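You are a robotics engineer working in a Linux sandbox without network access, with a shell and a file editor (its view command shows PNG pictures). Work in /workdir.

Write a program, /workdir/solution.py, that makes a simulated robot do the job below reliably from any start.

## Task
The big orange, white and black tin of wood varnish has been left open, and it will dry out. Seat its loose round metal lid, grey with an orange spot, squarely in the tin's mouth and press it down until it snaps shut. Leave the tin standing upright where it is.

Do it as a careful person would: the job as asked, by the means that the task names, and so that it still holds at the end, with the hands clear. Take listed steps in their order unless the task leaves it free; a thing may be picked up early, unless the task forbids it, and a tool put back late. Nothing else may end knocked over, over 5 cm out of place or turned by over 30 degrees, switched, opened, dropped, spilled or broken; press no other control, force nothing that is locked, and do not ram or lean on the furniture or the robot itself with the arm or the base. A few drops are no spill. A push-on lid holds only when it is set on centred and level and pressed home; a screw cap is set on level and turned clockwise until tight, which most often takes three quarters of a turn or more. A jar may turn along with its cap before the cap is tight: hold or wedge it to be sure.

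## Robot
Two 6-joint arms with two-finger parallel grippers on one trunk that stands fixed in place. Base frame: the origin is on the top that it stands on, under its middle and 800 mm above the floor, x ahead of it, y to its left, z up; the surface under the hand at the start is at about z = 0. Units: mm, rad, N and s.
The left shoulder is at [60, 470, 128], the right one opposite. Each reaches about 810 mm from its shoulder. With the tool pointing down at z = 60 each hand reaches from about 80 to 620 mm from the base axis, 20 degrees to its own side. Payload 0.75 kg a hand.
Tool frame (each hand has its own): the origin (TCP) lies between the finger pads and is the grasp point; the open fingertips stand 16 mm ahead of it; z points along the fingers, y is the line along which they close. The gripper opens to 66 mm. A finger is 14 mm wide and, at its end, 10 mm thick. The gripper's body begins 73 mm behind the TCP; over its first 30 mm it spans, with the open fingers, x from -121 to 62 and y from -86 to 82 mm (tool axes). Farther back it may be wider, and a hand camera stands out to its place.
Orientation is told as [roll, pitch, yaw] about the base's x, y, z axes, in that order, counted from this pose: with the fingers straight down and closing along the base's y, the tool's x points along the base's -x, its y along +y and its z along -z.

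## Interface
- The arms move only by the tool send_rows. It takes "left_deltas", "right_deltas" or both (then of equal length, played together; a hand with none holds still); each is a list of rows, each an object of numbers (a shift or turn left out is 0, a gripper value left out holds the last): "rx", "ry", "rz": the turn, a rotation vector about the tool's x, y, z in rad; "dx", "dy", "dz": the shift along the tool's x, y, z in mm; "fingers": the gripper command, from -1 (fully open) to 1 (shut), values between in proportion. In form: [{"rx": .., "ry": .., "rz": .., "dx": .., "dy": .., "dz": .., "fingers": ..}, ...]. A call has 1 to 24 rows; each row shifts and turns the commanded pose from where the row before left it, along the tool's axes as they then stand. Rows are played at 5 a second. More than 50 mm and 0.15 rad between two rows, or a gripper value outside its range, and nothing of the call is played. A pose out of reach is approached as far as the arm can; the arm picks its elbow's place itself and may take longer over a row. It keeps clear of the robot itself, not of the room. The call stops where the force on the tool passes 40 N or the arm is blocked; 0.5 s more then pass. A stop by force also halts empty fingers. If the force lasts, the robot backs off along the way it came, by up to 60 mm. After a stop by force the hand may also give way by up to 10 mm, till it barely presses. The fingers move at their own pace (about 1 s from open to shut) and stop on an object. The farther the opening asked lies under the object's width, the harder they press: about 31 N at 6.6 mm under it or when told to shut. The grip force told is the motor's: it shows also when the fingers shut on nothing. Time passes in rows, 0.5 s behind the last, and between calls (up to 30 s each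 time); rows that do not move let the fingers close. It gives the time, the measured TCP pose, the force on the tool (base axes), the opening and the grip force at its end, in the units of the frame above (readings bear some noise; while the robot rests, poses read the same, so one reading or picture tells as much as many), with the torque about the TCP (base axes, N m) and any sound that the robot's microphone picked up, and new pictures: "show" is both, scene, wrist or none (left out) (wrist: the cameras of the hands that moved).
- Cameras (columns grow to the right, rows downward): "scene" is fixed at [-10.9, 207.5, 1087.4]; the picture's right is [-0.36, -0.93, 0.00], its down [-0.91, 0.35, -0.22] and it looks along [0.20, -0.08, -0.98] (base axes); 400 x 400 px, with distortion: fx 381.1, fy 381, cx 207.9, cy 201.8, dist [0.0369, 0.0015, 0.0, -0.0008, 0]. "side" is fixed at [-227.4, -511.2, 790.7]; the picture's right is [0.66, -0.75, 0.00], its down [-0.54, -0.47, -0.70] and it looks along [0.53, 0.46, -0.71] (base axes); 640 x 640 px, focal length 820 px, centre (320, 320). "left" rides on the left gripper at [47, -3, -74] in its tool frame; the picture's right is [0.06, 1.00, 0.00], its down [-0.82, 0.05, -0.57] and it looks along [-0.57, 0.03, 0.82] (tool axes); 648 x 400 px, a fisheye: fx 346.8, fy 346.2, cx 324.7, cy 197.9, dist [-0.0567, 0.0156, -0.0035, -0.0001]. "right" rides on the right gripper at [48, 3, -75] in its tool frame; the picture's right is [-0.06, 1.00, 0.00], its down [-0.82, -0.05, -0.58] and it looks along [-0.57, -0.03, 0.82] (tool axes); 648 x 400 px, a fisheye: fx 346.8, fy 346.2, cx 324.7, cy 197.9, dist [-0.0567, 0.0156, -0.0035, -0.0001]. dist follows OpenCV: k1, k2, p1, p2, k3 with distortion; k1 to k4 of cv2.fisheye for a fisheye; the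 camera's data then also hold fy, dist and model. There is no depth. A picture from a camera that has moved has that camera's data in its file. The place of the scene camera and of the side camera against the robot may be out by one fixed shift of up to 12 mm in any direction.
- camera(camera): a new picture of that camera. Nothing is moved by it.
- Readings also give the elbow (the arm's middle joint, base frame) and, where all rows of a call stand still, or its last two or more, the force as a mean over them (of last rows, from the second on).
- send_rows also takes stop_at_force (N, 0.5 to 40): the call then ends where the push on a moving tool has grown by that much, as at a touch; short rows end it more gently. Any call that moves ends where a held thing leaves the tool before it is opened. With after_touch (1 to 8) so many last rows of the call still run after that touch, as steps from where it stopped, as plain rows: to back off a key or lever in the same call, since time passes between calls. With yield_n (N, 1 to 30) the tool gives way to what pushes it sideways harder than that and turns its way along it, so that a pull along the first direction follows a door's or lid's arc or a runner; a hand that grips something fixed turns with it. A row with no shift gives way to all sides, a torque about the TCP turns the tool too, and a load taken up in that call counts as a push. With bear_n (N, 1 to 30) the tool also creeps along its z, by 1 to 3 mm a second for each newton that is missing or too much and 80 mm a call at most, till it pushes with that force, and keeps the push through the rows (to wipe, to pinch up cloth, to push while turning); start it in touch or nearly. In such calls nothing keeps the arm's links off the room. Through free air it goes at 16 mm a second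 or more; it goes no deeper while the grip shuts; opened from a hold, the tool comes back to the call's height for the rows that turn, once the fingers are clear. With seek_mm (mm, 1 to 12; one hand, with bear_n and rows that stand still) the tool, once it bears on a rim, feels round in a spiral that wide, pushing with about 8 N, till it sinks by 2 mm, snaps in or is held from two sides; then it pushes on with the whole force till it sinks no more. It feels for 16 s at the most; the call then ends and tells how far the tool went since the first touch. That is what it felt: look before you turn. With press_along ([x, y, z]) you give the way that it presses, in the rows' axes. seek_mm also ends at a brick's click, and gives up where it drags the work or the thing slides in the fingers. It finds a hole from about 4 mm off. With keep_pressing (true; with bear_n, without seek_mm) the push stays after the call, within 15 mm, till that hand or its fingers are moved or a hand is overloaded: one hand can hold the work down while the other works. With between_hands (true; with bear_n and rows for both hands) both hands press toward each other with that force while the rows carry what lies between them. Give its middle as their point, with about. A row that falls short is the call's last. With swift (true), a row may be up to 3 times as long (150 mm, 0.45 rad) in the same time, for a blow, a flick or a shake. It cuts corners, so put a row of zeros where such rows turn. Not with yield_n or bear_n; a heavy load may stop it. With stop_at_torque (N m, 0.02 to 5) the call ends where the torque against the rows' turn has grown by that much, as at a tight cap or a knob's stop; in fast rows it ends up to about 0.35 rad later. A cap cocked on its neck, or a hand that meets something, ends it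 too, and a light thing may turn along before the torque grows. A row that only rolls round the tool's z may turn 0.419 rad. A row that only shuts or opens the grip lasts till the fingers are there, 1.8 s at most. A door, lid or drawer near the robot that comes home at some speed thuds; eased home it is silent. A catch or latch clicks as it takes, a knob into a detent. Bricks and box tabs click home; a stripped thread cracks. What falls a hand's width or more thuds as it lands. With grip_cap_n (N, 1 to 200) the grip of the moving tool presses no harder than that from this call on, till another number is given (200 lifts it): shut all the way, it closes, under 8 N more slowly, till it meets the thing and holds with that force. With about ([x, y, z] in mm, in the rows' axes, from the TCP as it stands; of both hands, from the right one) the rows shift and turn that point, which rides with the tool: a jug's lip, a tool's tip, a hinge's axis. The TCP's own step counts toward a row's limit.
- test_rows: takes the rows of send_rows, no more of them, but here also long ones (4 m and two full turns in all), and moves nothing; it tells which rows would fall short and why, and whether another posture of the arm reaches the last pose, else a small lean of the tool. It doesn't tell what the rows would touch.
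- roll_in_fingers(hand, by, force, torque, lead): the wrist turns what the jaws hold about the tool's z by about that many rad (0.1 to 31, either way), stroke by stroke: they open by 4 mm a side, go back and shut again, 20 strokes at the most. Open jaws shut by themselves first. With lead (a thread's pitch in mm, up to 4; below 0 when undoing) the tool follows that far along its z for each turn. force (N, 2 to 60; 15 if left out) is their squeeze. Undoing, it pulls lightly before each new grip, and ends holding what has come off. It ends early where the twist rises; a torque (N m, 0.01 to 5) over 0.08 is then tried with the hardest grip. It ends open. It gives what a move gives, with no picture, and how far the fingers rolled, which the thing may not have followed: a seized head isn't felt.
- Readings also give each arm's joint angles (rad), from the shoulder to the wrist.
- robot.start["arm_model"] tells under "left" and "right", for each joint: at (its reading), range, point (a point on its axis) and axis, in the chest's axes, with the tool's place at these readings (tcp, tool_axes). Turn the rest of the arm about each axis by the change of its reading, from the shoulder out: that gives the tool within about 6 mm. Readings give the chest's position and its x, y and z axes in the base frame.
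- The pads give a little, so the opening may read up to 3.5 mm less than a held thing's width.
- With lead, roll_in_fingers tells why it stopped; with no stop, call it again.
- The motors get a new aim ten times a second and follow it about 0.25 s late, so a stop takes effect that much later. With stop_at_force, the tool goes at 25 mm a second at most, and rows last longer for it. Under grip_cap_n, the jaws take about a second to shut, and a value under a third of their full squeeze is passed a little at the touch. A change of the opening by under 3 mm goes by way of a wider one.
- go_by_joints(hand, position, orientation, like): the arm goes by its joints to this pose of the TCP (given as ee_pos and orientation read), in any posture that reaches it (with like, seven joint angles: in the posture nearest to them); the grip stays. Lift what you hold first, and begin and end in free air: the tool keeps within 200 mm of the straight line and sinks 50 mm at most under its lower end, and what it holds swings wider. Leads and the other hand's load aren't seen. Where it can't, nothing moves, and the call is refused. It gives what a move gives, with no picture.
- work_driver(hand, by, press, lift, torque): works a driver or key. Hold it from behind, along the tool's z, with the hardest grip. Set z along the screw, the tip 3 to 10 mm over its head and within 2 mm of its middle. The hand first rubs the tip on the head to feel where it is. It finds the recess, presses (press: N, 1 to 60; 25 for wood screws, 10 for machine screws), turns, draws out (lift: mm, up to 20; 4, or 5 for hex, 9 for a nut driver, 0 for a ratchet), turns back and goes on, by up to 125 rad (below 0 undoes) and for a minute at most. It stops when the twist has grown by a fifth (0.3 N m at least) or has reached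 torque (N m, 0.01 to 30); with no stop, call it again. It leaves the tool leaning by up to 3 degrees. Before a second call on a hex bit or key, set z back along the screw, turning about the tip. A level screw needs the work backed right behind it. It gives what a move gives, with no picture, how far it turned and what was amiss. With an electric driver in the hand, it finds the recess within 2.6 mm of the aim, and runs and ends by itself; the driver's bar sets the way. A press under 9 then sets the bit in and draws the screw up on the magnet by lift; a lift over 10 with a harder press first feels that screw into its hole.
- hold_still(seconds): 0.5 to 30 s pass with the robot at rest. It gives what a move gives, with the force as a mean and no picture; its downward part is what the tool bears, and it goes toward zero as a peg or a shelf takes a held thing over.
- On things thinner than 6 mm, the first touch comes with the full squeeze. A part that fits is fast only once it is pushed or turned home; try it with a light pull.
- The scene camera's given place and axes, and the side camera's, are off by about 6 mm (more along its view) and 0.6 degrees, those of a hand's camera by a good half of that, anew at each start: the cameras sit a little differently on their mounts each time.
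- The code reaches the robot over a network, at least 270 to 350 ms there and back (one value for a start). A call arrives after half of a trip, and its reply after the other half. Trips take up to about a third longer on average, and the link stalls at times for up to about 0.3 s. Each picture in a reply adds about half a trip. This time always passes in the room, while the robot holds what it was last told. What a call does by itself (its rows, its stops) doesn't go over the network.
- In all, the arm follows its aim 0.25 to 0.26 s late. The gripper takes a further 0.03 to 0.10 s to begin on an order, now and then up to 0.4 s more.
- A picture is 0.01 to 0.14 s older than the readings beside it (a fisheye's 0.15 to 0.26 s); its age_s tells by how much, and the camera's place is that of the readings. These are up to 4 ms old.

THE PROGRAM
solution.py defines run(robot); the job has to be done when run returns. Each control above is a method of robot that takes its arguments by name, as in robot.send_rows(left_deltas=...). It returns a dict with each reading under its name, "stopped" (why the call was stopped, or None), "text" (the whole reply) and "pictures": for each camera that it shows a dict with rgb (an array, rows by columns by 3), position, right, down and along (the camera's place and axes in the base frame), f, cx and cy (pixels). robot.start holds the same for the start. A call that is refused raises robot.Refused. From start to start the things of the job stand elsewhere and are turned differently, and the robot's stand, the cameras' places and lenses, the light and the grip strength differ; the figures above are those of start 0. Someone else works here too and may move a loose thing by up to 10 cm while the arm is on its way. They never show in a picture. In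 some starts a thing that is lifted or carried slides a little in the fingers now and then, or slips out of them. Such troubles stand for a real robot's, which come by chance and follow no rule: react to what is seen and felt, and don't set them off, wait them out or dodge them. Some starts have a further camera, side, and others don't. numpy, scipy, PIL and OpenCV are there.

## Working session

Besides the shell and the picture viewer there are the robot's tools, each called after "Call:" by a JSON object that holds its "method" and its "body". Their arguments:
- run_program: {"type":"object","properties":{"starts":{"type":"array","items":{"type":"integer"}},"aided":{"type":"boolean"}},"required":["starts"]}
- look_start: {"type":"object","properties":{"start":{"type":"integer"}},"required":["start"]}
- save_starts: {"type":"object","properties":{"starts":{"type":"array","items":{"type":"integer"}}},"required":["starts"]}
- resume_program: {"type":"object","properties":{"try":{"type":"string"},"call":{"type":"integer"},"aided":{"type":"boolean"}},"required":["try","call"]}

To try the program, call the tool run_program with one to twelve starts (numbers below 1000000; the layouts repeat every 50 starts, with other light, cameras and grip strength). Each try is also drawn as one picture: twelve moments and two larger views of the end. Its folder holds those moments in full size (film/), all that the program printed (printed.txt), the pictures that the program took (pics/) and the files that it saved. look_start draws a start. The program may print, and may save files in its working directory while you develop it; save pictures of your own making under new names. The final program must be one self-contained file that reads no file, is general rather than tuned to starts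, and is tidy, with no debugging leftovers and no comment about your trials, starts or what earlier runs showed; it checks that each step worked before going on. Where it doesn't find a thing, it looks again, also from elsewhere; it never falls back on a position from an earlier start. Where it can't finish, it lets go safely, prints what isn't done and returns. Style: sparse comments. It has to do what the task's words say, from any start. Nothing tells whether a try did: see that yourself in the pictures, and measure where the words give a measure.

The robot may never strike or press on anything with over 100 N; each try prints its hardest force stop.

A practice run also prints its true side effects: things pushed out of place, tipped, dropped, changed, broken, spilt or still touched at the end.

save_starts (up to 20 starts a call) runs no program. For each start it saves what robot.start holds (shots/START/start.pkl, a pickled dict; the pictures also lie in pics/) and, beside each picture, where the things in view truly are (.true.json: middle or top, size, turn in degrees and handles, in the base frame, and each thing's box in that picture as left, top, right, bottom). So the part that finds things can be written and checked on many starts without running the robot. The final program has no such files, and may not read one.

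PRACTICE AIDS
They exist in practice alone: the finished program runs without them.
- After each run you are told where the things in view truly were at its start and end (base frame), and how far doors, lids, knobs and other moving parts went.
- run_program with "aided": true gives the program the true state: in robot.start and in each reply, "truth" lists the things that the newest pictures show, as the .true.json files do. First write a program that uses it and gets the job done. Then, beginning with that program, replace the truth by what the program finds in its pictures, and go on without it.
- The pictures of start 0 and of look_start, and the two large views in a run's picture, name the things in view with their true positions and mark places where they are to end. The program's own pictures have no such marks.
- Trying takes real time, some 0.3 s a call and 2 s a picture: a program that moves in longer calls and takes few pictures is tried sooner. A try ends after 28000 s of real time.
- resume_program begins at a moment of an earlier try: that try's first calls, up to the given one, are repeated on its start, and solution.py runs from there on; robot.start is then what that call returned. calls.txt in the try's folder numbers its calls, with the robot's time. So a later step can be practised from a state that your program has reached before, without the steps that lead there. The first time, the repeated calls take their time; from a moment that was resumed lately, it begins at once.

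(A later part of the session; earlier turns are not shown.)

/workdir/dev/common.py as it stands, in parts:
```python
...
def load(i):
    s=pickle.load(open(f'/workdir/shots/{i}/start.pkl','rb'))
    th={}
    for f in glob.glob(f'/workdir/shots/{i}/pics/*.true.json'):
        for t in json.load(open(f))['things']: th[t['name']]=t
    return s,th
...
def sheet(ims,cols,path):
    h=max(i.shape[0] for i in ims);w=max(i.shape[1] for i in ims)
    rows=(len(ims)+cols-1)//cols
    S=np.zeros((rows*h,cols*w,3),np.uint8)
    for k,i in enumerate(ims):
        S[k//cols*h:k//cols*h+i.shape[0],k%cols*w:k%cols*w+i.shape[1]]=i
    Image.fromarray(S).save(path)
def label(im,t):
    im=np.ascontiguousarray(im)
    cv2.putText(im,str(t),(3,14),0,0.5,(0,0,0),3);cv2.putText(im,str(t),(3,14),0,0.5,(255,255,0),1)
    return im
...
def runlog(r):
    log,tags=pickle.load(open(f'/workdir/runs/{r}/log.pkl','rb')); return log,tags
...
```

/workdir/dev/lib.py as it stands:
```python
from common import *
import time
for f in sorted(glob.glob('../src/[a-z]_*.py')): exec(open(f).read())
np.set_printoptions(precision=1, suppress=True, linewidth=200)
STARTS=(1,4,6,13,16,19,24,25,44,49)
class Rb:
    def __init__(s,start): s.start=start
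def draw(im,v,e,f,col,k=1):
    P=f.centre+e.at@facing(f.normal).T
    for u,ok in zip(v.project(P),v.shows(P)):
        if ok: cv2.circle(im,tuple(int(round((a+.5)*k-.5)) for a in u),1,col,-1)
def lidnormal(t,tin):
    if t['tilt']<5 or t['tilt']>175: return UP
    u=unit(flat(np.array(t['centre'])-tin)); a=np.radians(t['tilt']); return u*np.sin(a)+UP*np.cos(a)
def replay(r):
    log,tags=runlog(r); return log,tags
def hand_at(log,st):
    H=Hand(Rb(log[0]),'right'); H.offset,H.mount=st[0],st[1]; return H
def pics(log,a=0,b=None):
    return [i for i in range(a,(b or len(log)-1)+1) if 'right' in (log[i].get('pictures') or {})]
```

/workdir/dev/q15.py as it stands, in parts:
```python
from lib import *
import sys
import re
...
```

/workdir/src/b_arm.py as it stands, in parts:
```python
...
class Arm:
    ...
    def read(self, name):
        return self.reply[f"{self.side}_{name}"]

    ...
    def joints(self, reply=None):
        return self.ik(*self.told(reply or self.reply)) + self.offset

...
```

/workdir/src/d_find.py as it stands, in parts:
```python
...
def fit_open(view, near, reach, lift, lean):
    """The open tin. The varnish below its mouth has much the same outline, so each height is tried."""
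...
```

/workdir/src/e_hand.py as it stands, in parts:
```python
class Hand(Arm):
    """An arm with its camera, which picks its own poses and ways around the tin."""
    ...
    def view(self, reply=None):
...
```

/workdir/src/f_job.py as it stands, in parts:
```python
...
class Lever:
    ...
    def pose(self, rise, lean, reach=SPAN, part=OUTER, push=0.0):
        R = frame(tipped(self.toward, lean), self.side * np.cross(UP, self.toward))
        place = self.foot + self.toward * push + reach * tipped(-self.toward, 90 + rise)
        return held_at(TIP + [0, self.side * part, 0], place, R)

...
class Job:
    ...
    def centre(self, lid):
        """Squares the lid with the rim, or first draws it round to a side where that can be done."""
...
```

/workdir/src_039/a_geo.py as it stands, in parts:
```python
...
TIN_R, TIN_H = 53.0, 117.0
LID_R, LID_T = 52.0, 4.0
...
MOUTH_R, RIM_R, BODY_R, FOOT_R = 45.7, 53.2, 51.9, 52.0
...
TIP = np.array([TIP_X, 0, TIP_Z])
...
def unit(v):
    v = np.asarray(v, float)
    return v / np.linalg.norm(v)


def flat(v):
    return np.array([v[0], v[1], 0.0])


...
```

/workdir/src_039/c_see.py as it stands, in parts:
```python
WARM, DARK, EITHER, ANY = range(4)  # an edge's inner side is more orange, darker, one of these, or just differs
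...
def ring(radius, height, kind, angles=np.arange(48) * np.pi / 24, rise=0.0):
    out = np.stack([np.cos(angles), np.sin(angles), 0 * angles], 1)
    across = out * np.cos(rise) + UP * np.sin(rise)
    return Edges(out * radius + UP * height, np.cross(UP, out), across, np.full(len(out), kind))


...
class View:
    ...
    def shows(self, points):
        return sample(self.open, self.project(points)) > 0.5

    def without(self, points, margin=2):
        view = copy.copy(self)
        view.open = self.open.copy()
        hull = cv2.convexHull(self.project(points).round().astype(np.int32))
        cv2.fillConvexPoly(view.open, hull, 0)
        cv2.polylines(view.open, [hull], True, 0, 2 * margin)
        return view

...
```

View /workdir/runs/042_start26112/film.png

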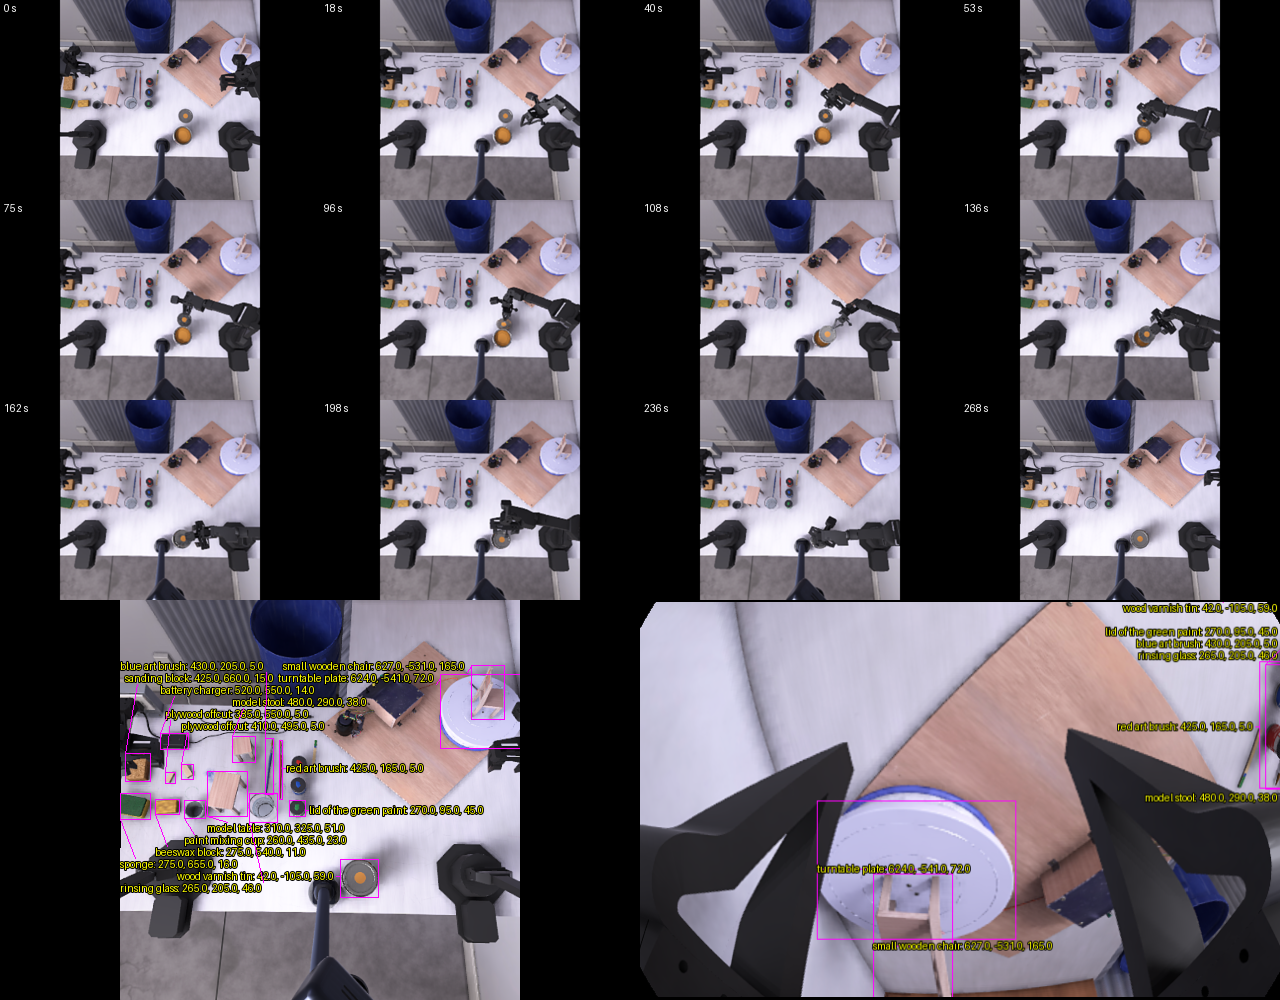

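```bash
cd /workdir/dev; cat > q16.py <<'EOF'
from lib import *
import sys
run,a,b=sys.argv[1],int(sys.argv[2]),int(sys.argv[3]); s=sys.argv[4] if len(sys.argv)>4 else 'right'
log,tags=runlog(run)
t=[t for t in tags if t[1]<=b+1][-1]
t=[t for t in tags if t[1]<=a<=t[2]][0] if any(t[1]<=a<=t[2] for t in tags) else t
H=Hand(Rb(log[0]),s); H.offset=t[3][0]; print(t[0],'tin',t[3][2])
for i in range(a,b+1):
    if s+'_ee_pos' in log[i]:
        p,R=H.pose(log[i]); print(i,'%.1f'%log[i]['time_s'],np.round(p+R@TIP-t[3][2],1),np.round(R[:,2],2),np.round(R[:,1],2),'F',np.round(log[i][s+'_ft_force']),'o %.1f g %.1f'%(log[i][s+'_opening'],log[i][s+'_finger_force']),np.round(H.joints(log[i]),2),log[i].get('heard') or '',list((log[i].get('pictures') or {})))
EOF
sed -i 's/^import sys/import sys; np.set_printoptions(precision=2)/' q16.py
python3 q16.py 042_start26221 42 50; python3 - <<'EOF'
from lib import *
log,tags=runlog('042_start26221'); print(log[47]['text'][:900])
EOF
python3 q16.py 042_start25805 23 33
```

```text
lay tin [ 100.73 -237.93  117.  ]
42 106.9 [103.8 -61.1 102.4] [-0.58  0.35 -0.74] [-0.64  0.38  0.67] F [ 2.  2. -8.] o 2.5 g 24.8 [ 0.35 -0.02  0.2   0.58  1.86 -0.66]  []
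43 109.1 [100.9 -72.6 122.2] [-0.65  0.63 -0.42] [-0.36  0.24  0.9 ] F [-0.  2.  3.] o 2.5 g 25.0 [ 0.09  0.01  0.34  0.85  1.99 -0.75]  ['right']
44 112.1 [26.4 -8.1 35. ] [-0.84  0.49 -0.22] [-0.19  0.11  0.97] F [3. 0. 6.] o 2.5 g 25.2 [ 0.45  0.26  0.58  0.97  1.77 -0.97]  []
45 113.7 [25.1 -8.6 18.6] [-0.85  0.48 -0.23] [-0.2   0.12  0.97] F [ 2. -1.  6.] o 2.5 g 24.8 [ 0.45  0.31  0.59  0.95  1.73 -1.02]  []
46 115.5 [25.3 -8.4 15.4] [-0.85  0.48 -0.21] [-0.19  0.1   0.98] F [ 3. -9. 28.] o 2.5 g 24.8 [ 0.45  0.33  0.59  0.96  1.74 -1.05]  []
47 116.7 [24.6 -8.8 19.7] [-0.85  0.49 -0.19] [-0.17  0.09  0.98] F [-0.  0.  1.] o 6.2 g 0.0 [ 0.45  0.33  0.6   0.97  1.75 -1.05]  []
48 118.5 [ 55.7 -23.2  35.5] [-0.85  0.49 -0.2 ] [-0.18  0.09  0.98] F [-9. -2.  0.] o 6.2 g 0.0 [ 0.36  0.33  0.5   0.91  1.85 -1.01]  []
49 120.2 [ 53.4 -24.7 113.3] [-0.85  0.5  -0.2 ] [-0.18  0.08  0.98] F [ 1.  1. -9.] o 6.2 g 0.1 [ 0.35  0.14  0.42  0.99  2.01 -0.78]  []
50 125.9 [-43.5  14.5 142.5] [ 0.23  0.18 -0.96] [ 0.65 -0.76  0.01] F [ 0.  4. -3.] o 66.3 g 0.0 [ 1.83 -0.28  0.13 -0.27  1.6  -2.04]  []
time_s: 116.7
left_ee_pos: [306.0, 447.9, 316.1]
left_orientation: [-0.002, -0.021, -0.002]
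left_ft_force: [0.1, 0.6, -1.0]
left_mean force: [0.9, 0.0, 0.0]
left_torque: [-0.01, 0.0, 0.0]
left_opening: 66.1
left_finger_force: 0.0
left_joint angles: [0.089, -0.344, 0.0, 1.627, 0.0, 1.838, 0.087]
left_elbow: [14.7, 473.5, 429.4]
right_ee_pos: [138.0, -251.8, 149.4]
right_orientation: [1.447, -0.003, 1.049]
right_ft_force: [-0.5, 0.2, 1.3]
right_mean force: [4.02, -8.87, 29.75]
right_torque: [0.19, 0.32, 0.13]
right_opening: 6.2
right_finger_force: 0.0
right_joint angles: [0.445, 0.14, 0.0, 2.375, 0.997, 1.803, -1.054]
right_elbow: [148.7, -426.5, 418.7]
right joints allow a turn about the tool's z of: [4.014, -1.92]
chest position: [-0.1, 0.0, 128.1]
chest axes: [[1.0, 0.0, 0.0], [0.0, 1.0, 0.0], [0.0, 0.0, 1.0]]
stops so far: 1, the hardest at 50 N
stopped in row 1 (right hand): the force
lay tin [178.01  37.71 117.  ]
23 91.4 [ 16.9 -99.9 105.5] [ 0.36  0.3  -0.88] [ 0.69 -0.72  0.03] F [ 1.  1. -8.] o 2.5 g 22.8 [ 1.41  0.15 -0.09 -0.34  1.15 -2.41]  []
24 97.3 [ -5.5 -84.3 124.7] [-0.38  0.74 -0.56] [-0.91 -0.17  0.39] F [0. 1. 5.] o 2.5 g 23.1 [ 0.94  0.12  0.1   1.01  1.06 -1.01]  []
25 101.1 [ 58.8 -91.  130. ] [-0.24  0.95 -0.22] [-0.05  0.22  0.98] F [ 1. -0.  3.] o 2.2 g 22.8 [ 0.74  0.15  0.31  1.58  1.03 -0.41]  ['right']
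26 104.0 [ 55.6 -25.1  51. ] [-0.25  0.94 -0.22] [-0.07  0.21  0.98] F [ -8. -11.   1.] o 2.2 g 23.0 [ 0.88  0.44  0.25  1.81  0.96 -0.7 ]  []
27 105.5 [ 52.7 -24.7  30.6] [-0.26  0.94 -0.22] [-0.06  0.21  0.97] F [2. 2. 5.] o 2.2 g 22.8 [ 0.88  0.48  0.26  1.84  0.97 -0.76]  []
28 107.2 [ 53.2 -24.2  20.6] [-0.25  0.94 -0.22] [-0.05  0.22  0.98] F [1. 1. 7.] o 2.5 g 23.0 [ 0.89  0.5   0.27  1.87  0.97 -0.79]  []
29 109.2 [ 51.6 -24.7  17.2] [-0.25  0.94 -0.22] [-0.06  0.22  0.97] F [3. 1. 5.] o 19.7 g 0.1 [ 0.89  0.51  0.28  1.87  0.97 -0.8 ]  []
30 111.1 [ 51.6 -24.7  15.8] [-0.25  0.94 -0.23] [-0.05  0.22  0.97] F [-2. -0.  4.] o 35.7 g 0.0 [ 0.89  0.51  0.28  1.87  0.97 -0.8 ]  []
31 112.9 [ 51.3 -24.9  15.4] [-0.25  0.94 -0.23] [-0.05  0.22  0.97] F [-2. -1.  5.] o 51.9 g 0.0 [ 0.89  0.51  0.28  1.87  0.97 -0.8 ]  []
32 115.0 [ 63.9 -63.2  16.1] [-0.25  0.94 -0.23] [-0.06  0.22  0.97] F [ 9. 11. -8.] o 51.9 g 0.1 [ 0.79  0.46  0.36  1.81  1.05 -0.83]  []
33 116.8 [ 66.2 -64.  105.8] [-0.25  0.94 -0.23] [-0.05  0.23  0.97] F [ 0. -1. -8.] o 51.9 g 0.0 [ 0.78  0.27  0.26  1.62  1.   -0.47]  []
```

```bash
cd /workdir/dev; cat ../src/d_find.py; cat ../src/c_see.py; cat ../src/a_geo.py; cat common.py; ls ../runs/042_start25805/ ../runs/042_start25805/pics | head -70
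```

```text
def grid(middle, half, step, heights=(0,)):
    side = np.arange(-(half // step), half // step + 1) * step
    points = np.stack(np.meshgrid(side, side, heights), -1).reshape(-1, 3)
    return middle + points[np.hypot(points[:, 0], points[:, 1]) <= half]


def outline(found, radius):
    return found.centre + ring(radius, 0, ANY).at @ facing(found.normal).T


def tin_hull(top):
    return np.vstack([top + ring(RIM_R, height, ANY).at for height in (0, -TIN_H / 2, -TIN_H)])


def levels(lift):
    return np.arange(-(lift // 12), lift // 12 + 1) * 12


def locate(view, edges, near, reach, lift):
    """The best place for a level thing within reach of a point, and within lift of its height."""
    places = grid(near, reach, 5, levels(lift))
    uv = view.project(places)
    inside = (np.abs(uv - view.middle) < view.middle + 20).all(1)
    places = places[inside & (np.hypot(places[:, 0], places[:, 1]) > POST_R + 20)]
    if not len(places):
        return Found(near, UP, 0.0, edges)
    rough = view.search(edges, places, reach=4)
    return view.search(edges, grid(rough.centre, 6, 2, np.array([-1, -0.5, 0, 0.5, 1]) * min(lift, 8)), reach=2)


def has_spot(view, lid):
    spot, face = (sample(view.warm, view.project(outline(lid, radius))) for radius in (9, 30))
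    return view.rate(SPOT, lid) > 0.55 and np.percentile(spot, 30) > np.percentile(face, 75) + 0.5


def is_lid(view, lid, expected=False):
    if lid.edges is LID_FACE:
        return lid.score > 0.5 and has_spot(view, lid)
    inside = np.vstack([outline(lid, radius) for radius in (12, 25, 38)])
    inside = inside[view.shows(inside)]
    if len(inside) < 80 or has_spot(view, lid):
        return False
    even = is_leaning(lid) or np.ptp(np.percentile(sample(view.light, view.project(inside)), (5, 95))) < 1.4
    return lid.score > (0.45 if expected else 0.55 if even else 0.7)  # the tin's shadow swallows part of its edge


def find_level(view, edges, near, reach, lift, lean, expected=False):
    """A level lid with a given side up."""
    lid = view.fit(edges, locate(view, edges, near, reach, lift), lean, lift / 4)
    if not is_lid(view, lid, expected):
        return None
    if edges is LID_FACE and is_on_tin(lid):  # there its edge is easily taken for the tin's
        return view.fit(SPOT, lid._replace(normal=UP), lean, lift / 4)._replace(edges=edges)
    return lid


def fit_under(view, lid, lean):
    """The tin under a lid. Little of it shows, so several places are tried; the true rim has no edge beyond it."""
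    view, beyond = (view.without(outline(lid, EDGE_R + margin), 1) for margin in (0.5, 3))
    under, guesses = lid.centre - UP * FACE_Z, []
    places = grid(under, TIN_R + 8, 2.5)
    scores = view.scores(tin_edges(view.eye - under, True), places, np.eye(3), 2)
    for gap in (3, 3, 3, 8, 8, 8):
        place = places[scores.argmax()]
        scores[np.linalg.norm(places - place, axis=1) < gap] = -np.inf
        edges = tin_edges(view.eye - place, True)
        guesses.append(view.fit(edges, lid._replace(centre=place), lean / 2, 0.75, (2, 1.5, 1.2)))
    return max(guesses, key=lambda tin: view.rate(tin.edges, tin, 1) - beyond.rate(ring(RIM_R + 3, 0, ANY), tin, 1) / 2)


def fit_open(view, near, reach, lift, lean):
    """The open tin. The varnish below its mouth has much the same outline, so each height is tried."""
    edges, guesses = TIN_TOP if unit(view.eye - near)[2] > 0.6 else tin_edges(view.eye - near), []
    for level in levels(lift):
        rough = view.fit(edges, locate(view, edges, near + UP * level, reach, min(lift, 6)), lean, min(lift / 2, 6))
        guesses.append(view.fit(tin_edges(view.eye - rough.centre), rough, lean, lift / 4))
    return max(guesses, key=lambda tin: tin.score)


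def find_tin(view, near, reach, lift, lean, covered=True):
    """The middle of the tin's mouth, and the lid if it lies on the tin."""
    lid = find_level(view, LID_FACE, near + UP * FACE_Z, reach + TIN_R, lift, lean) if covered else None
    tin = fit_under(view, lid, lean) if lid else fit_open(view, near, reach, lift, lean)
    return (tin if tin.score > (0.42 if lid else 0.5) else None), lid


def find_leaning(view, top, edges):
    around, tilt = (a.ravel() for a in np.meshgrid(np.radians(np.arange(0, 360, 3)), np.radians(np.arange(48, 91, 3))))
    out = np.stack([np.cos(around), np.sin(around), 0 * around], 1)
    normals = out * np.sin(tilt)[:, None] + UP * np.cos(tilt)[:, None]
    slopes = UP * np.sin(tilt)[:, None] - out * np.cos(tilt)[:, None]
    centres = top - UP * TIN_H + out * (TIN_R + 2 * LID_R * np.cos(tilt))[:, None] + slopes * LID_R + normals * FACE_Z
    sight = view.eye - centres
    shown = (sight * normals).sum(1) > 0.3 * np.linalg.norm(sight, axis=1)
    shown &= (sight * out).sum(1) > 0
    if not shown.any():
        return None
    return refit_leaning(view, view.search(edges, centres[shown], normals[shown]))


def refit_leaning(view, lid, expected=False):
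    near = view.search(lid.edges, grid(lid.centre, 8, 2, (-4, -2, 0, 2, 4)), lid.normal[None], 2)
    lid = view.fit(lid.edges, near, 0.05, 2.0)
    return lid if is_lid(view, lid, expected) else None


def find_again(view, lid):
    if is_leaning(lid):
        return refit_leaning(view, lid, True)
    return find_level(view, lid.edges, lid.centre, 20, 8, 0.02, True)


def find_lying(view, top, reach, lift, lean):
    """The lid flat on the table, either way up."""
    beside, near = view.without(tin_hull(top), 1), flat(top) + UP * FACE_Z
    return (find_level(beside, LID_FACE, near, reach, lift, lean)
            or find_level(beside, LID_BACK, near, reach, lift, lean))


def is_leaning(lid):
    return lid.normal[2] < 0.8


def is_on_tin(lid):
    return lid.centre[2] > 0.8 * TIN_H


class Table:
    """Tells bare table from the things on it, by a picture from above."""

    def __init__(self, view, top, lid, margin=1):
        for known in [tin_hull(top), flat(top) + ring(95, 0, ANY).at] + ([outline(lid, LID_R)] if lid else []):
            view = view.without(known, 3)
        tint = view.warm * 30 / np.exp(view.light / 4)
        around = view.project(grid(flat(top), 220, 10))
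        around = around[sample(view.open, around) > 0.5]
        light = sample(view.light, around)
        usual = np.percentile(light, 60)
        odd = (tint > np.median(sample(tint, around)[light >= usual]) + 0.13) | (view.light < usual - 3.6)
        odd = odd * cv2.erode(view.open, np.ones((margin, margin)))
        odd = cv2.morphologyEx(odd.astype(np.uint8), cv2.MORPH_OPEN, np.ones((2, 2), np.uint8))
        self.view, self.gap = view, cv2.distanceTransform(1 - odd, cv2.DIST_L2, 3)

    def room(self, points):
        """How far the nearest of some points is from anything else on the table, or from its near edge."""
        if not len(points):
            return np.inf
        below = points * [1, 1, 0]
        scale = np.linalg.norm(below - self.view.eye, axis=1) / self.view.focal[0]
        return min((sample(self.gap, self.view.project(below)) * scale).min(), below[:, 0].min() + 50)


WARM, DARK, EITHER, ANY = range(4)  # an edge's inner side is more orange, darker, one of these, or just differs
Edges = namedtuple("Edges", "at along across kind")
Found = namedtuple("Found", "centre normal score edges")


def ring(radius, height, kind, angles=np.arange(48) * np.pi / 24, rise=0.0):
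    out = np.stack([np.cos(angles), np.sin(angles), 0 * angles], 1)
    across = out * np.cos(rise) + UP * np.sin(rise)
    return Edges(out * radius + UP * height, np.cross(UP, out), across, np.full(len(out), kind))


def joined(parts):
    return Edges(*(np.concatenate(field) for field in zip(*parts)))


def tin_edges(eye, covered=False):
    """The edges that the tin shows to an eye, both counted from the middle of its mouth."""
    toward, away = bearing(eye), np.hypot(eye[0], eye[1])
    half = np.arccos(min(1, TIN_R / away))
    parts = [ring(MOUTH_R, 0, EITHER if covered else WARM),
             ring(RIM_R, 0, ANY, toward + np.linspace(half, 2 * np.pi - half, 72 if covered else 32))]
    if away - TIN_R > 0.2 * eye[2]:
        near = toward + np.linspace(-half, half, 24) * 0.85
        parts += [ring(BODY_R, BAND_Z, WARM, near, np.pi / 2), ring(FOOT_R, 1 - TIN_H, ANY, near[::2], -np.pi / 4)]
        for height in np.linspace(-12, 12 - TIN_H, 8):
            sides = ring(BODY_R, height, ANY, toward + np.array([-half, half]))
            parts.append(sides._replace(along=np.array([UP, UP])))
    return joined(parts)


def finger_edges(width):
    parts, s = [], np.linspace(0.2, 0.8, 8)[:, None]
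    for side in (-1, 1):
        corners = np.array([[10.0, 4.2, 11.8], [8.7, 0, TIP_Z], [-1.6, 0, TIP_Z], [-2.9, 0, 5.0]])
        corners = (corners + [0, width / 2, 0]) * [1, side, 1]
        outward = np.array([[0, 1.0, 1], [0, -1, 0], [0, -1, 0]]) * [1, side, 1]
        for a, b, out in zip(corners, corners[1:], outward):
            parts.append(Edges(a + (b - a) * s, unit(b - a) + 0 * s, unit(out) + 0 * s, np.full(len(s), DARK)))
    return joined(parts)


SPOT = ring(SPOT_R, 0, WARM)
LID_FACE = joined([ring(EDGE_R, 0, ANY), SPOT])
LID_BACK = ring(EDGE_R - 0.4, -2, DARK)
LEANING_BACK = ring(EDGE_R, -2, ANY)  # upright, it mirrors the room
TIN_TOP = joined([ring(MOUTH_R, 0, WARM), ring(RIM_R, 0, ANY)])


def sample(image, uv):
    spots = uv.reshape(-1, 2).astype(np.float32)
    spots = np.pad(spots, ((0, -len(spots) % 1024), (0, 0))).reshape(-1, 1024, 2)
    values = cv2.remap(image, spots, None, cv2.INTER_LINEAR, borderMode=cv2.BORDER_REPLICATE)
    return values.ravel()[:uv.size // 2].reshape(uv.shape[:-1])


class View:
    """A picture with its camera, and the parts of it that nothing covers."""

    def __init__(self, picture, shift=0.0, spin=np.eye(3)):
        self.eye = spin @ picture["position"] + shift
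        self.axes = spin @ np.array([picture["right"], picture["down"], picture["along"]]).T
        self.focal = np.array([picture["f"], picture.get("fy", picture["f"])])
        self.middle = np.array([picture["cx"], picture["cy"]])
        self.dist = np.array(picture.get("dist", [0] * 5), float)
        self.fisheye = picture.get("model") == "fisheye"
        rgb = cv2.GaussianBlur(picture["rgb"].astype(np.float32), (0, 0), 0.7)
        self.light = np.log(rgb.mean(2) + 15) / 0.25
        self.warm = (rgb[..., 0] - rgb[..., 2]) / 30
        self.open = np.pad(np.ones_like(self.warm)[2:-2, 2:-2], 2)

    def project(self, points):
        x, y, z = np.moveaxis((points - self.eye) @ self.axes, -1, 0)
        k = self.dist
        if self.fisheye:
            r = np.hypot(x, y) + 1e-9
            t = np.minimum(np.arctan2(r, z), 1.4)
            gain = t * np.polyval([k[3], k[2], k[1], k[0], 1], t * t) / r
            u, v = x * gain, y * gain
        else:
            x, y = x / z, y / z
            r = x * x + y * y
            gain = np.polyval([k[4], k[1], k[0], 1], r)
            u = x * gain + 2 * k[2] * x * y + k[3] * (r + 2 * x * x)
            v = y * gain + 2 * k[3] * x * y + k[2] * (r + 2 * y * y)
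        return np.stack([u, v], -1) * self.focal + self.middle

    def shows(self, points):
        return sample(self.open, self.project(points)) > 0.5

    def without(self, points, margin=2):
        view = copy.copy(self)
        view.open = self.open.copy()
        hull = cv2.convexHull(self.project(points).round().astype(np.int32))
        cv2.fillConvexPoly(view.open, hull, 0)
        cv2.polylines(view.open, [hull], True, 0, 2 * margin)
        return view

    def contrast(self, kind, inner, outer):
        warm = sample(self.warm, inner) - sample(self.warm, outer)
        light = sample(self.light, outer) - sample(self.light, inner)
        return np.choose(kind, [warm, light, np.maximum(warm, light / 2), np.abs(light)])

    def scores(self, edges, centres, axes, reach):
        """How well the edges show, from 0 to 1, at each of many poses."""
        at = centres[:, None] + edges.at @ np.swapaxes(axes, -1, -2)
        reach = max(reach, 1.3 * np.linalg.norm(centres.mean(0) - self.eye) / self.focal[0])
        across = reach * edges.across @ np.swapaxes(axes, -1, -2)
        inner, outer = self.project(at - across), self.project(at + across)
        seen = sample(self.open, (inner + outer) / 2) > 0.5
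        votes = np.clip(self.contrast(edges.kind, inner, outer), -1, 1)
        votes = np.where(edges.kind == ANY, 1.5 * votes - 0.5, votes)
        return (votes * seen).sum(1) / np.maximum(seen.sum(1) + 4, 0.5 * len(edges.at))

    def search(self, edges, centres, normals=UP[None], reach=3.0):
        scores = self.scores(edges, centres, np.array([facing(n) for n in normals]), reach)
        best = scores.argmax()
        return Found(centres[best % len(centres)], normals[best % len(normals)], scores[best], edges)

    def rate(self, edges, found, reach=2.0):
        return self.search(edges, found.centre[None], found.normal[None], reach).score

    def fit(self, edges, guess, lean=0.02, lift=20.0, reaches=(4, 3, 2, 1.5, 1.5)):
        """Refines a place and a normal; lean and lift tell how far off the normal and the height may be."""
        base, x = facing(guess.normal), np.r_[guess.centre, 0, 0]
        units = np.array([1, 1, 1, 0.01, 0.01])
        prior = 1 / np.array([20, 20, lift, lean, lean])

        def pixels(x, offset=0.0):
            return self.project(x[:3] + (edges.at + offset) @ (base @ turn([x[3], x[4], 0])).T)

        for reach in reaches:
            uv = pixels(x)
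            along = pixels(x, edges.along) - uv
            normal = along[:, ::-1] * [1, -1] / np.linalg.norm(along, axis=1, keepdims=True)
            normal *= np.sign(((pixels(x, edges.across) - uv) * normal).sum(1))[:, None]
            width = max(1.5, reach * self.focal[0] / np.linalg.norm(x[:3] - self.eye))
            steps = np.arange(-width, width, 0.25)
            line = uv[:, None] + normal[:, None] * steps[:, None]
            strength = self.contrast(edges.kind[:, None], line - normal[:, None], line + normal[:, None])
            best = (strength * np.exp(-0.5 * (steps / width) ** 2)).argmax(1)
            target = line[np.arange(len(uv)), best]
            trust = np.clip(strength[np.arange(len(uv)), best] * 2 - 0.3, 0, 1) * (sample(self.open, target) > 0.5)
            trust *= np.where(edges.kind == WARM, 4, 1)
            slopes = np.stack([((pixels(x + d) - uv) * normal).sum(1) for d in np.diag(units)], 1) / units
            step = np.zeros(5)
            for _ in range(6):
                miss = steps[best] - slopes @ step
                weighted = slopes.T * trust / (1 + (miss / max(0.5, width / 4)) ** 2)
                step = np.linalg.solve(weighted @ slopes + np.diag(prior ** 2),
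                                       weighted @ steps[best] - prior ** 2 * (x - np.r_[guess.centre, 0, 0]))
            x = x + step
        found = Found(x[:3], (base @ turn([x[3], x[4], 0]))[:, 2], 0.0, edges)
        return found._replace(score=self.rate(edges, found))


"""Shuts an open tin of varnish with its push-on lid.

The lid is wider than the gripper opens, so it is gripped by its edge: a leaning lid as it stands, a flat one after
it has been swung up against the tin. It is laid on the rim, squared with the open fingers and pressed home.
Each step is chosen from a fresh look, which also checks the step before.
"""
import copy
import itertools
from collections import namedtuple

import cv2
import numpy as np
from scipy.optimize import least_squares
from scipy.spatial.transform import Rotation

UP = np.array([0.0, 0.0, 1.0])
TIN_R, TIN_H = 53.0, 117.0
LID_R, LID_T = 52.0, 4.0
SPOT_R, EDGE_R, FACE_Z = 16.3, 49.9, 3.0
MOUTH_R, RIM_R, BODY_R, FOOT_R = 45.7, 53.2, 51.9, 52.0
BAND_Z = -3.8
TIP_X, TIP_Z, TIP_T = 3.5, 17.0, 8.3
TIP = np.array([TIP_X, 0, TIP_Z])
MAX_OPEN = 66.0
POST_R, POST_SLANT = 55.0, 0.33  # the camera post between the arms leans back
SAFE_Z = 160.0


class Setback(Exception):
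    """A step did not go as planned; the job goes on from a fresh look."""


def unit(v):
    v = np.asarray(v, float)
    return v / np.linalg.norm(v)


def flat(v):
    return np.array([v[0], v[1], 0.0])


def heading(angle):
    return np.array([np.cos(angle), np.sin(angle), 0.0])


def bearing(v):
    return np.arctan2(v[1], v[0])


def wrapped(angle):
    return (angle + np.pi) % (2 * np.pi) - np.pi


def apart(a, b):
    return float(np.hypot(a[0] - b[0], a[1] - b[1]))


def turn(vector):
    return Rotation.from_rotvec(vector).as_matrix()


def turn_of(R):
    return Rotation.from_matrix(R).as_rotvec()


def frame(z, x):
    z = unit(z)
    x = unit(np.asarray(x, float) - z * np.dot(x, z))
    return np.column_stack([x, np.cross(z, x), z])


def facing(normal):
    """The smallest turn that takes the vertical to a normal."""
    x, y, z = normal
    k = 1 / (1 + z)
    return np.array([[1 - k * x * x, -k * x * y, x], [-k * x * y, 1 - k * y * y, y], [-x, -y, z]])


def tipped(direction, degrees):
    """Straight down, swung toward a level direction."""
    a = np.radians(degrees)
    return direction * np.sin(a) - UP * np.cos(a)


import pickle,json,glob,os,numpy as np,cv2
from PIL import Image
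def load(i):
    s=pickle.load(open(f'/workdir/shots/{i}/start.pkl','rb'))
    th={}
    for f in glob.glob(f'/workdir/shots/{i}/pics/*.true.json'):
        for t in json.load(open(f))['things']: th[t['name']]=t
    return s,th
def proj(p,P):
    P=np.atleast_2d(np.array(P,float))-np.array(p['position'])
    x,y,z=P@np.array(p['right']),P@np.array(p['down']),P@np.array(p['along'])
    m=p.get('model');d=p.get('dist')
    if m=='fisheye':
        r=np.hypot(x,y)+1e-9;t=np.arctan2(r,z)
        td=t*(1+d[0]*t**2+d[1]*t**4+d[2]*t**6+d[3]*t**8)
        u,v=x/r*td,y/r*td
    else:
        u,v=x/z,y/z
        if d is not None:
            r2=u*u+v*v;k=1+d[0]*r2+d[1]*r2**2+d[4]*r2**3
            u,v=u*k+2*d[2]*u*v+d[3]*(r2+2*u*u),v*k+d[2]*(r2+2*v*v)+2*d[3]*u*v
    return np.stack([p['f']*u+p['cx'],p.get('fy',p['f'])*v+p['cy']],1)
def sheet(ims,cols,path):
    h=max(i.shape[0] for i in ims);w=max(i.shape[1] for i in ims)
    rows=(len(ims)+cols-1)//cols
    S=np.zeros((rows*h,cols*w,3),np.uint8)
    for k,i in enumerate(ims):
        S[k//cols*h:k//cols*h+i.shape[0],k%cols*w:k%cols*w+i.shape[1]]=i
    Image.fromarray(S).save(path)
def label(im,t):
    im=np.ascontiguousarray(im)
    cv2.putText(im,str(t),(3,14),0,0.5,(0,0,0),3);cv2.putText(im,str(t),(3,14),0,0.5,(255,255,0),1)
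    return im
def crop(p,P,mm,size):
    uv=proj(p,P)[0];d=np.linalg.norm(np.array(P)-p['position']);r=mm*p['f']/d
    s=size/(2*r)
    M=np.array([[s,0,size/2-uv[0]*s],[0,s,size/2-uv[1]*s]])
    return cv2.warpAffine(p['rgb'],M,(size,size),flags=cv2.INTER_CUBIC)
def ortho(p,c,half,res,n=None):
    g=np.arange(-half,half,res)+res/2
    X,Y=np.meshgrid(g,g)
    P=np.array(c,float)+np.stack([X.ravel(),-Y.ravel(),0*X.ravel()],1)
    uv=proj(p,P).astype(np.float32).reshape(len(g),len(g),2)
    return cv2.remap(p['rgb'],uv[...,0],uv[...,1],cv2.INTER_CUBIC)
def runlog(r):
    log,tags=pickle.load(open(f'/workdir/runs/{r}/log.pkl','rb')); return log,tags
def truth(log,name,upto=None):
    for rep in log[:upto][::-1]:
        for t in rep.get('truth') or []:
            if t['name']==name: return t
../runs/042_start25805/:
calls.txt
film
film.png
log.pkl
pics
printed.txt
solution.py
stages.txt

../runs/042_start25805/pics:
000_left.json
000_left.png
000_right.json
000_right.png
000_scene.json
000_scene.png
000_side.json
000_side.png
004_scene.json
004_scene.png
007_right.json
007_right.png
008_right.json
008_right.png
010_right.json
010_right.png
011_right.json
011_right.png
013_right.json
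013_right.png
018_scene.json
018_scene.png
021_right.json
021_right.png
022_right.json
022_right.png
024_right.json
024_right.png
025_right.json
025_right.png
037_right.json
037_right.png
050_right.json
050_right.png
054_scene.json
054_scene.png
057_right.json
057_right.png
058_right.json
058_right.png
060_right.json
060_right.png
061_right.json
061_right.png
071_right.json
071_right.png
084_right.json
084_right.png
085_right.json
085_right.png
093_right.json
093_right.png
098_scene.json
098_scene.png
099_left.json
099_left.png
100_left.json
100_left.png
102_left.json
```

```bash
cd /workdir/dev; rm -f v.png; python3 - <<'EOF'
from lib import *
ims=[]
log,tags=runlog('042_start25805')
print([(t[0],t[1],t[2]) for t in tags][:14], pics(log))
for i in (17,25,43,51):
    j=min(pics(log),key=lambda k:abs(k-i)); ims.append(label(log[j]['pictures']['right']['rgb'].copy(),j))
log,tags=runlog('042_start26221')
for j in (43,51):
    ims.append(label(log[j]['pictures']['right']['rgb'].copy(),'26221 %d'%j))
sheet(ims,2,'v.png')
EOF
```

```text
[('prepare', 1, 8), ('survey', 9, 16), ('look_close', 17, 17), ('take_leaning', 17, 22), ('lay', 23, 32), ('survey', 33, 42), ('look_close', 43, 43), ('take_leaning', 43, 48), ('lay', 49, 58), ('survey', 59, 61), ('look_close', 62, 62), ('centre', 62, 67), ('survey', 68, 69), ('prepare', 70, 77)] [0, 5, 6, 7, 8, 9, 14, 15, 16, 17, 25, 35, 40, 41, 42, 43, 51, 61, 62, 69]
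```

View /workdir/dev/v.png

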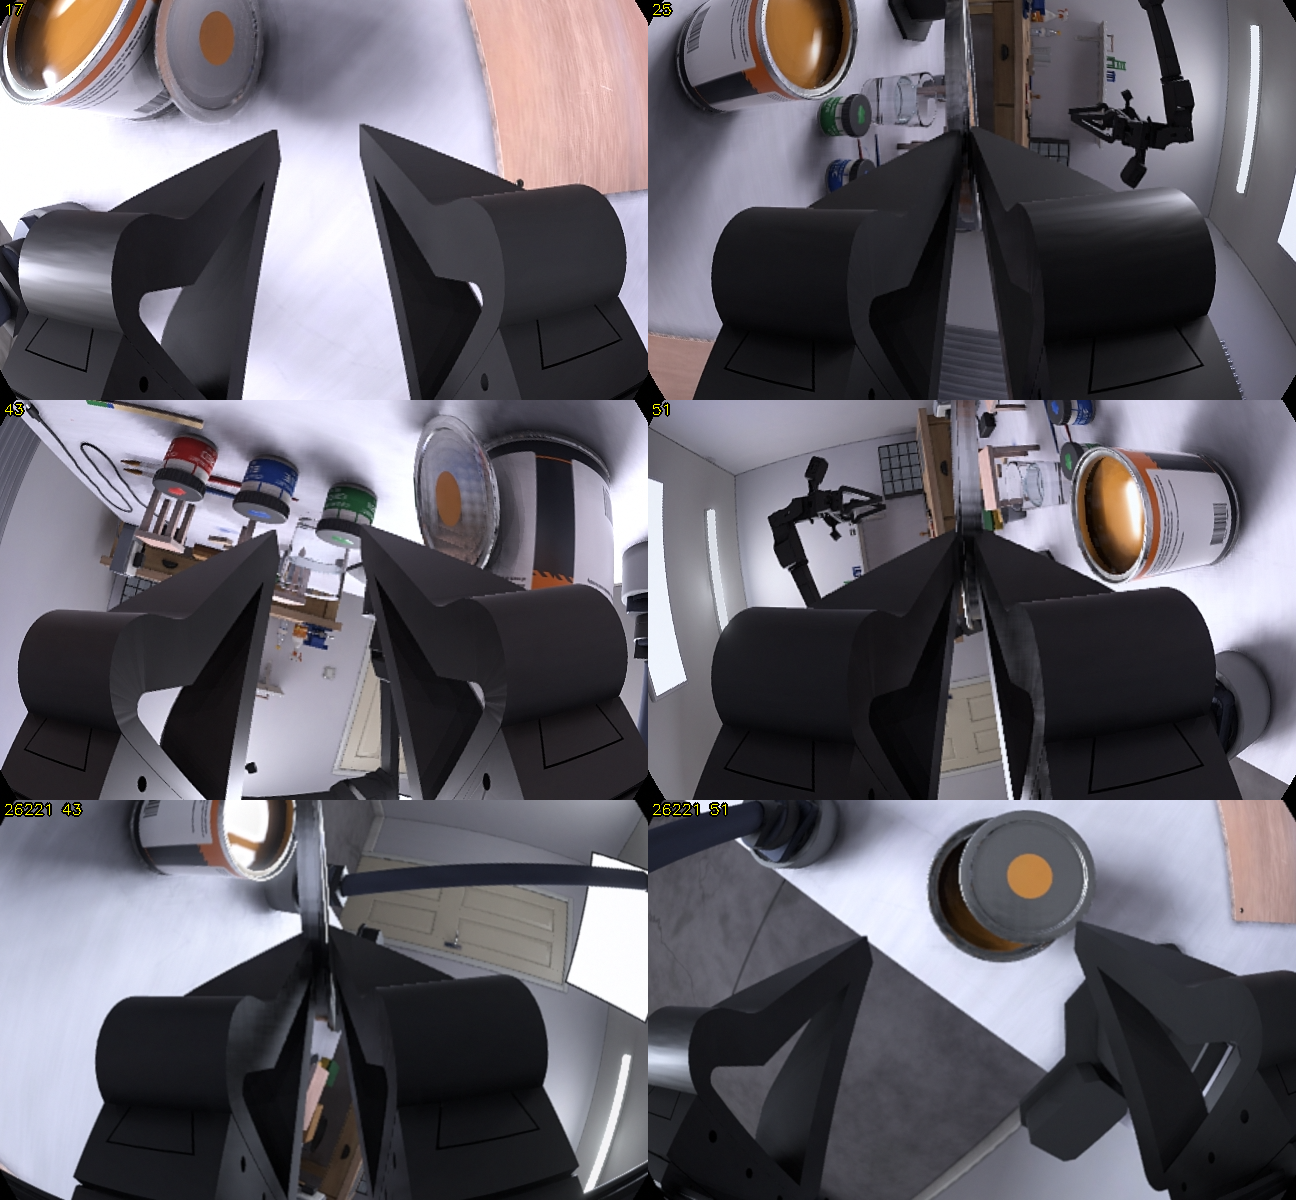

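```bash
cd /workdir/dev; cat > q17.py <<'EOF'
from lib import *
import sys,pickle
rows=[]
for d in sorted(glob.glob('../runs/03[1-9]*')+glob.glob('../runs/04*')):
    run=d.split('/')[-1]
    try: log,tags=runlog(run)
    except Exception: continue
    for k,t in enumerate(tags):
        if t[0]!='lay' or k+2>=len(tags): continue
        P=pics(log,t[1],t[2])
        if not P: continue
        i=P[0]; H=hand_at(log,t[3]); 
        if not np.allclose(tags[k+2][3][0],t[3][0]): continue
        after=tags[k+2][3][2]
        p,R=H.pose(log[i]); load=TIP+[0,0,30]+ring(LID_R,0,ANY).at[:,[0,2,1]]
        v=H.view(log[i]).without(p+load@R.T,6)
        tin=fit_open(v,t[3][2],120,12,0.04)
        seen=v.shows(after+ring(RIM_R,0,ANY).at).mean()
        e=tin.centre-after
        j=i+3; p2,R2=H.pose(log[min(j,t[2])]) if 'right_ee_pos' in log[min(j,t[2])] else (p,R)
        rows.append((run,tags[k-1][0][:2],tin.score,seen,e,log[min(j,t[2])].get('right_ft_force',[0]*3)[2],t[2]-t[1]))
        if np.linalg.norm(e)>6 or seen<.8 or tin.score<.6 or rows[-1][5]>15: print(run,tags[k-1][0][:2],'%.2f %.2f'%(tin.score,seen),e,'F',rows[-1][5],rows[-1][6])
E=np.array([r[4] for r in rows]); print(len(rows),np.percentile(np.hypot(E[:,0],E[:,1]),[50,75,90,100]),np.percentile(E[:,2],[0,10,50,90,100]))
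EOF
time OMP_NUM_THREADS=1 python3 q17.py
```

```text
031_start63 ta 0.79 0.54 [ 2.7  4.8 -1.5] F 7.2 8
031_start64 ta 0.76 0.60 [ 1.4 -4.7 -2.7] F 9.7 11
031_start75 ta 0.87 0.52 [11.1  5.  -6. ] F 8.8 10
031_start79 ta 0.74 0.67 [2.5 1.6 2. ] F 17.0 18
031_start87 ra 0.56 1.00 [-1.4  4.1 -5. ] F 8.0 9
031_start93 ta 0.80 0.52 [ 6.3  4.  -3.8] F 8.1 8
031_start95 ta 0.76 0.46 [10.1  7.6 -7.4] F 9.7 8
032_start1302 ra 0.74 0.75 [-5.9 -0.8 -4.5] F 9.8 9
032_start4757 ra 0.65 0.75 [-2.2  4.9 -2. ] F 7.4 8
032_start5909 ra 0.69 0.75 [ 4.1 -0.5  1.2] F 7.3 9
032_start9316 ra 0.77 0.77 [ 1.3 -1.  -0.4] F 7.5 9
033_start1 ta 0.79 0.69 [ 0.4 -0.9 -3.6] F 3.8 4
033_start11 ra 0.75 0.75 [ 1.7 -1.2 -1.8] F 7.8 9
033_start12 ra 0.58 0.73 [-0.4  5.8 -5.7] F 10.8 8
033_start14 ta 0.68 0.31 [-25.   35.4  -4.9] F 9.7 11
033_start26 ra 0.57 0.75 [5.6 0.3 3.4] F -3.2 4
033_start3 ra 0.82 0.75 [-0.2  0.1  0.5] F 8.8 9
033_start4 ra 0.81 0.52 [-3.   4.3 -5.1] F 10.3 9
033_start46 ra 0.69 0.79 [ 1.   2.9 -0.4] F 6.4 8
034_start101 ta 0.79 0.67 [ 24.2 -27.4  -5.4] F 11.9 9
034_start113 ta 0.81 0.67 [-3.5 -3.5 -2.6] F 9.6 9
034_start114 ta 0.80 0.54 [-0.4  3.8 -2.9] F 8.2 9
034_start120 ta 0.78 0.69 [3.3 2.9 0.1] F 5.4 9
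034_start129 ta 0.86 0.69 [-8.  -4.3 -9.2] F 7.7 8
036_start20739 ra 0.76 0.71 [ 0.2  0.5 -1.4] F 8.1 8
039_start22621 ra 0.60 0.71 [-4.5  7.7 -5.7] F 15.1 8
039_start22942 ra 0.62 0.73 [-5.1  5.2 -4.5] F 11.1 8
039_start23043 ta 0.77 0.60 [ 4.1 -1.  -1.6] F 7.9 8
039_start23111 ra 0.77 0.60 [ 2.7 -0.9 -1.8] F 7.4 9
041_start24005 ta 0.71 0.56 [ 0.5 -1.4 -4. ] F 0 5
041_start24229 ta 0.75 0.65 [2.1 0.8 0.9] F 6.7 8
041_start24539 ra 0.68 0.73 [ 1.2  2.9 -4.1] F 9.6 8
041_start24845 ta 0.89 0.60 [-3.6  2.  -4.5] F 9.8 9
041_start24937 ra 0.52 1.00 [-2.3 -2.7  1.9] F 6.2 9
041_start25026 ra 0.69 0.71 [-8.8  8.3 -8.2] F 19.8 13
041_start25102 ra 0.71 0.94 [-3.   6.5 -4.6] F 11.0 9
042_start25332 ra 0.74 1.00 [-6.8 -0.6 -2.3] F 6.9 8
042_start25736 ra 0.69 1.00 [-5.6  4.5  2.7] F 6.0 8
042_start25805 ta 0.86 0.65 [-4.4  3.1 -3.7] F 7.4 9
042_start25929 ta 0.75 0.54 [ 3.9  4.5 -1.8] F 8.7 8
042_start26043 ta 0.78 0.60 [ 3.6  0.6 -0.9] F 7.5 8
042_start26221 ra 0.57 0.58 [ -7.8  14.1 -10.5] F 28.5 5
67 [ 3.8  5.5  9.  43.3] [-10.5  -5.5  -2.2   0.6   3.4]
real	0m40.902s
user	0m36.676s
sys	0m5.129s
```

```bash
cd /workdir/dev; python3 - <<'EOF'
s=open('q17.py').read()
s=s.replace("        if np.linalg.norm(e)>6 or","        ray=unit(tin.centre-v.eye); e2=e-ray*e[2]/ray[2]; E2.append(np.r_[e2[:2],e@unit(flat(ray)),e2@unit(flat(ray)),e[2],rows[-1][5],ray[2]])\n        if 0 and np.linalg.norm(e)>6 or 0 and")
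s=s.replace("seen<.8 or tin.score<.6 or rows[-1][5]>15","0").replace("rows=[]","rows=[];E2=[]")
s+="""
E2=np.array(E2); ok=np.hypot(E[:,0],E[:,1])<20
print(np.percentile(np.hypot(E2[ok,0],E2[ok,1]),[50,75,90,100])); print('along',E2[ok,2].mean(),E2[ok,2].std(),E2[ok,3].mean(),E2[ok,3].std())
for r,e in sorted(zip(rows,E2.tolist()),key=lambda x:x[1][4])[:14]: print(r[0],r[1],'%.2f'%r[2],np.round(e,1))
"""
open('q18.py','w').write(s)
EOF
OMP_NUM_THREADS=1 python3 q18.py
```

```text
67 [ 3.8  5.5  9.  43.3] [-10.5  -5.5  -2.2   0.6   3.4]
[ 3.6  4.8  7.2 14.7]
along 2.194502169309962 3.72303618291195 -1.2248832769921727 3.4069158176407472
042_start26221 ra 0.57 [  1.9   2.6  15.8   0.7 -10.5  28.5  -0.6]
034_start129 ta 0.86 [ -2.9 -14.4  -0.2 -11.5  -9.2   7.7  -0.6]
041_start25026 ra 0.69 [ 1.5  1.9 11.8 -0.3 -8.2 19.8 -0.6]
031_start95 ta 0.76 [ 4.8 -2.2 11.5  0.4 -7.4  9.7 -0.6]
031_start75 ta 0.87 [ 4.2  0.9 12.1  4.  -6.   8.8 -0.6]
033_start12 ra 0.58 [ 4.3 -0.7  4.9 -3.2 -5.7 10.8 -0.6]
039_start22621 ra 0.60 [ 1.3  1.3  8.7  0.1 -5.7 15.1 -0.5]
034_start101 ta 0.79 [ 17.5 -23.5  34.6  26.9  -5.4  11.9  -0.6]
033_start4 ra 0.81 [ 0.5 -1.8  5.2 -1.8 -5.1 10.3 -0.6]
031_start87 ra 0.56 [ 2.3 -2.3  4.3 -3.1 -5.   8.  -0.6]
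033_start14 ta 0.68 [-32.2  37.3 -33.2 -40.7  -4.9   9.7  -0.5]
041_start25102 ra 0.71 [-1.1  0.2  7.1  0.5 -4.6 11.  -0.6]
032_start1302 ra 0.74 [-3.6 -6.8  1.3 -5.1 -4.5  9.8 -0.6]
041_start24845 ta 0.89 [-2.4 -3.2  2.8 -2.5 -4.5  9.8 -0.6]
```

```bash
cd /workdir/dev; cat > q19.py <<'EOF'
from lib import *
import sys,pickle
cases=[]
for d in sorted(glob.glob('../runs/03[1-9]*')+glob.glob('../runs/04*')):
    run=d.split('/')[-1]
    if run in('033_start14','034_start101'): continue
    try: log,tags=runlog(run)
    except Exception: continue
    for k,t in enumerate(tags):
        if t[0]!='lay' or k+2>=len(tags): continue
        P=pics(log,t[1],t[2])
        if not P: continue
        i=P[0]; H=hand_at(log,t[3]); 
        if not np.allclose(tags[k+2][3][0],t[3][0]): continue
        after=tags[k+2][3][2]
        p,R=H.pose(log[i]); load=TIP+[0,0,30]+ring(LID_R,0,ANY).at[:,[0,2,1]]
        cases.append((run,H.view(log[i]).without(p+load@R.T,6),t[3][2],after))
for lift in (12,8,4,2):
    F=[fit_open(v,near,120,lift,0.04) for _,v,near,_ in cases]
    for share in (0,.6,1):
        E=[]
        for f,c in zip(F,cases):
            ray=f.centre-c[1].eye; E.append(f.centre-ray*share*(f.centre[2]-TIN_H)/ray[2]-c[3])
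        E=np.array(E); h=np.hypot(E[:,0],E[:,1])
        print(lift,share,np.percentile(h,[50,75,90,97,100]),np.percentile(E[:,2],[0,50,100]),'score %.2f %.2f'%(min(f.score for f in F),np.median([f.score for f in F])),cases[h.argmax()][0])
EOF
OMP_NUM_THREADS=1 python3 q19.py
```

```text
12 0 [ 3.6  5.4  7.4 12.2 16.1] [-10.5  -2.1   3.4] score 0.52 0.74 042_start26221
12 0.6 [ 3.4  4.6  6.6  7.6 11.4] [-4.2 -0.8  1.3] score 0.52 0.74 034_start129
12 1 [ 3.6  4.8  7.2  8.4 14.7] [0. 0. 0.] score 0.52 0.74 034_start129
8 0 [ 3.6  5.   7.1  8.8 10.5] [-9.  -2.   3.1] score 0.49 0.73 031_start75
8 0.6 [ 3.4  4.5  6.1  7.4 11.5] [-3.6 -0.8  1.2] score 0.49 0.73 034_start129
8 1 [ 3.7  4.9  7.4  8.4 14.7] [0. 0. 0.] score 0.49 0.73 034_start129
4 0 [ 3.3  4.7  5.8  6.8 10.1] [-6.6 -1.6  3.2] score 0.50 0.73 034_start129
4 0.6 [ 3.2  4.4  6.2  7.4 12.5] [-2.6 -0.6  1.3] score 0.50 0.73 034_start129
4 1 [ 3.6  4.8  6.9  8.4 14.8] [0. 0. 0.] score 0.50 0.73 034_start129
2 0 [ 3.   4.2  5.5  7.3 13.2] [-3.3 -0.8  2.8] score 0.49 0.71 034_start129
2 0.6 [ 3.1  4.5  6.5  7.5 14.3] [-1.3 -0.3  1.1] score 0.49 0.71 034_start129
2 1 [ 3.5  4.7  6.8  8.3 15.1] [0. 0. 0.] score 0.49 0.71 034_start129
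```

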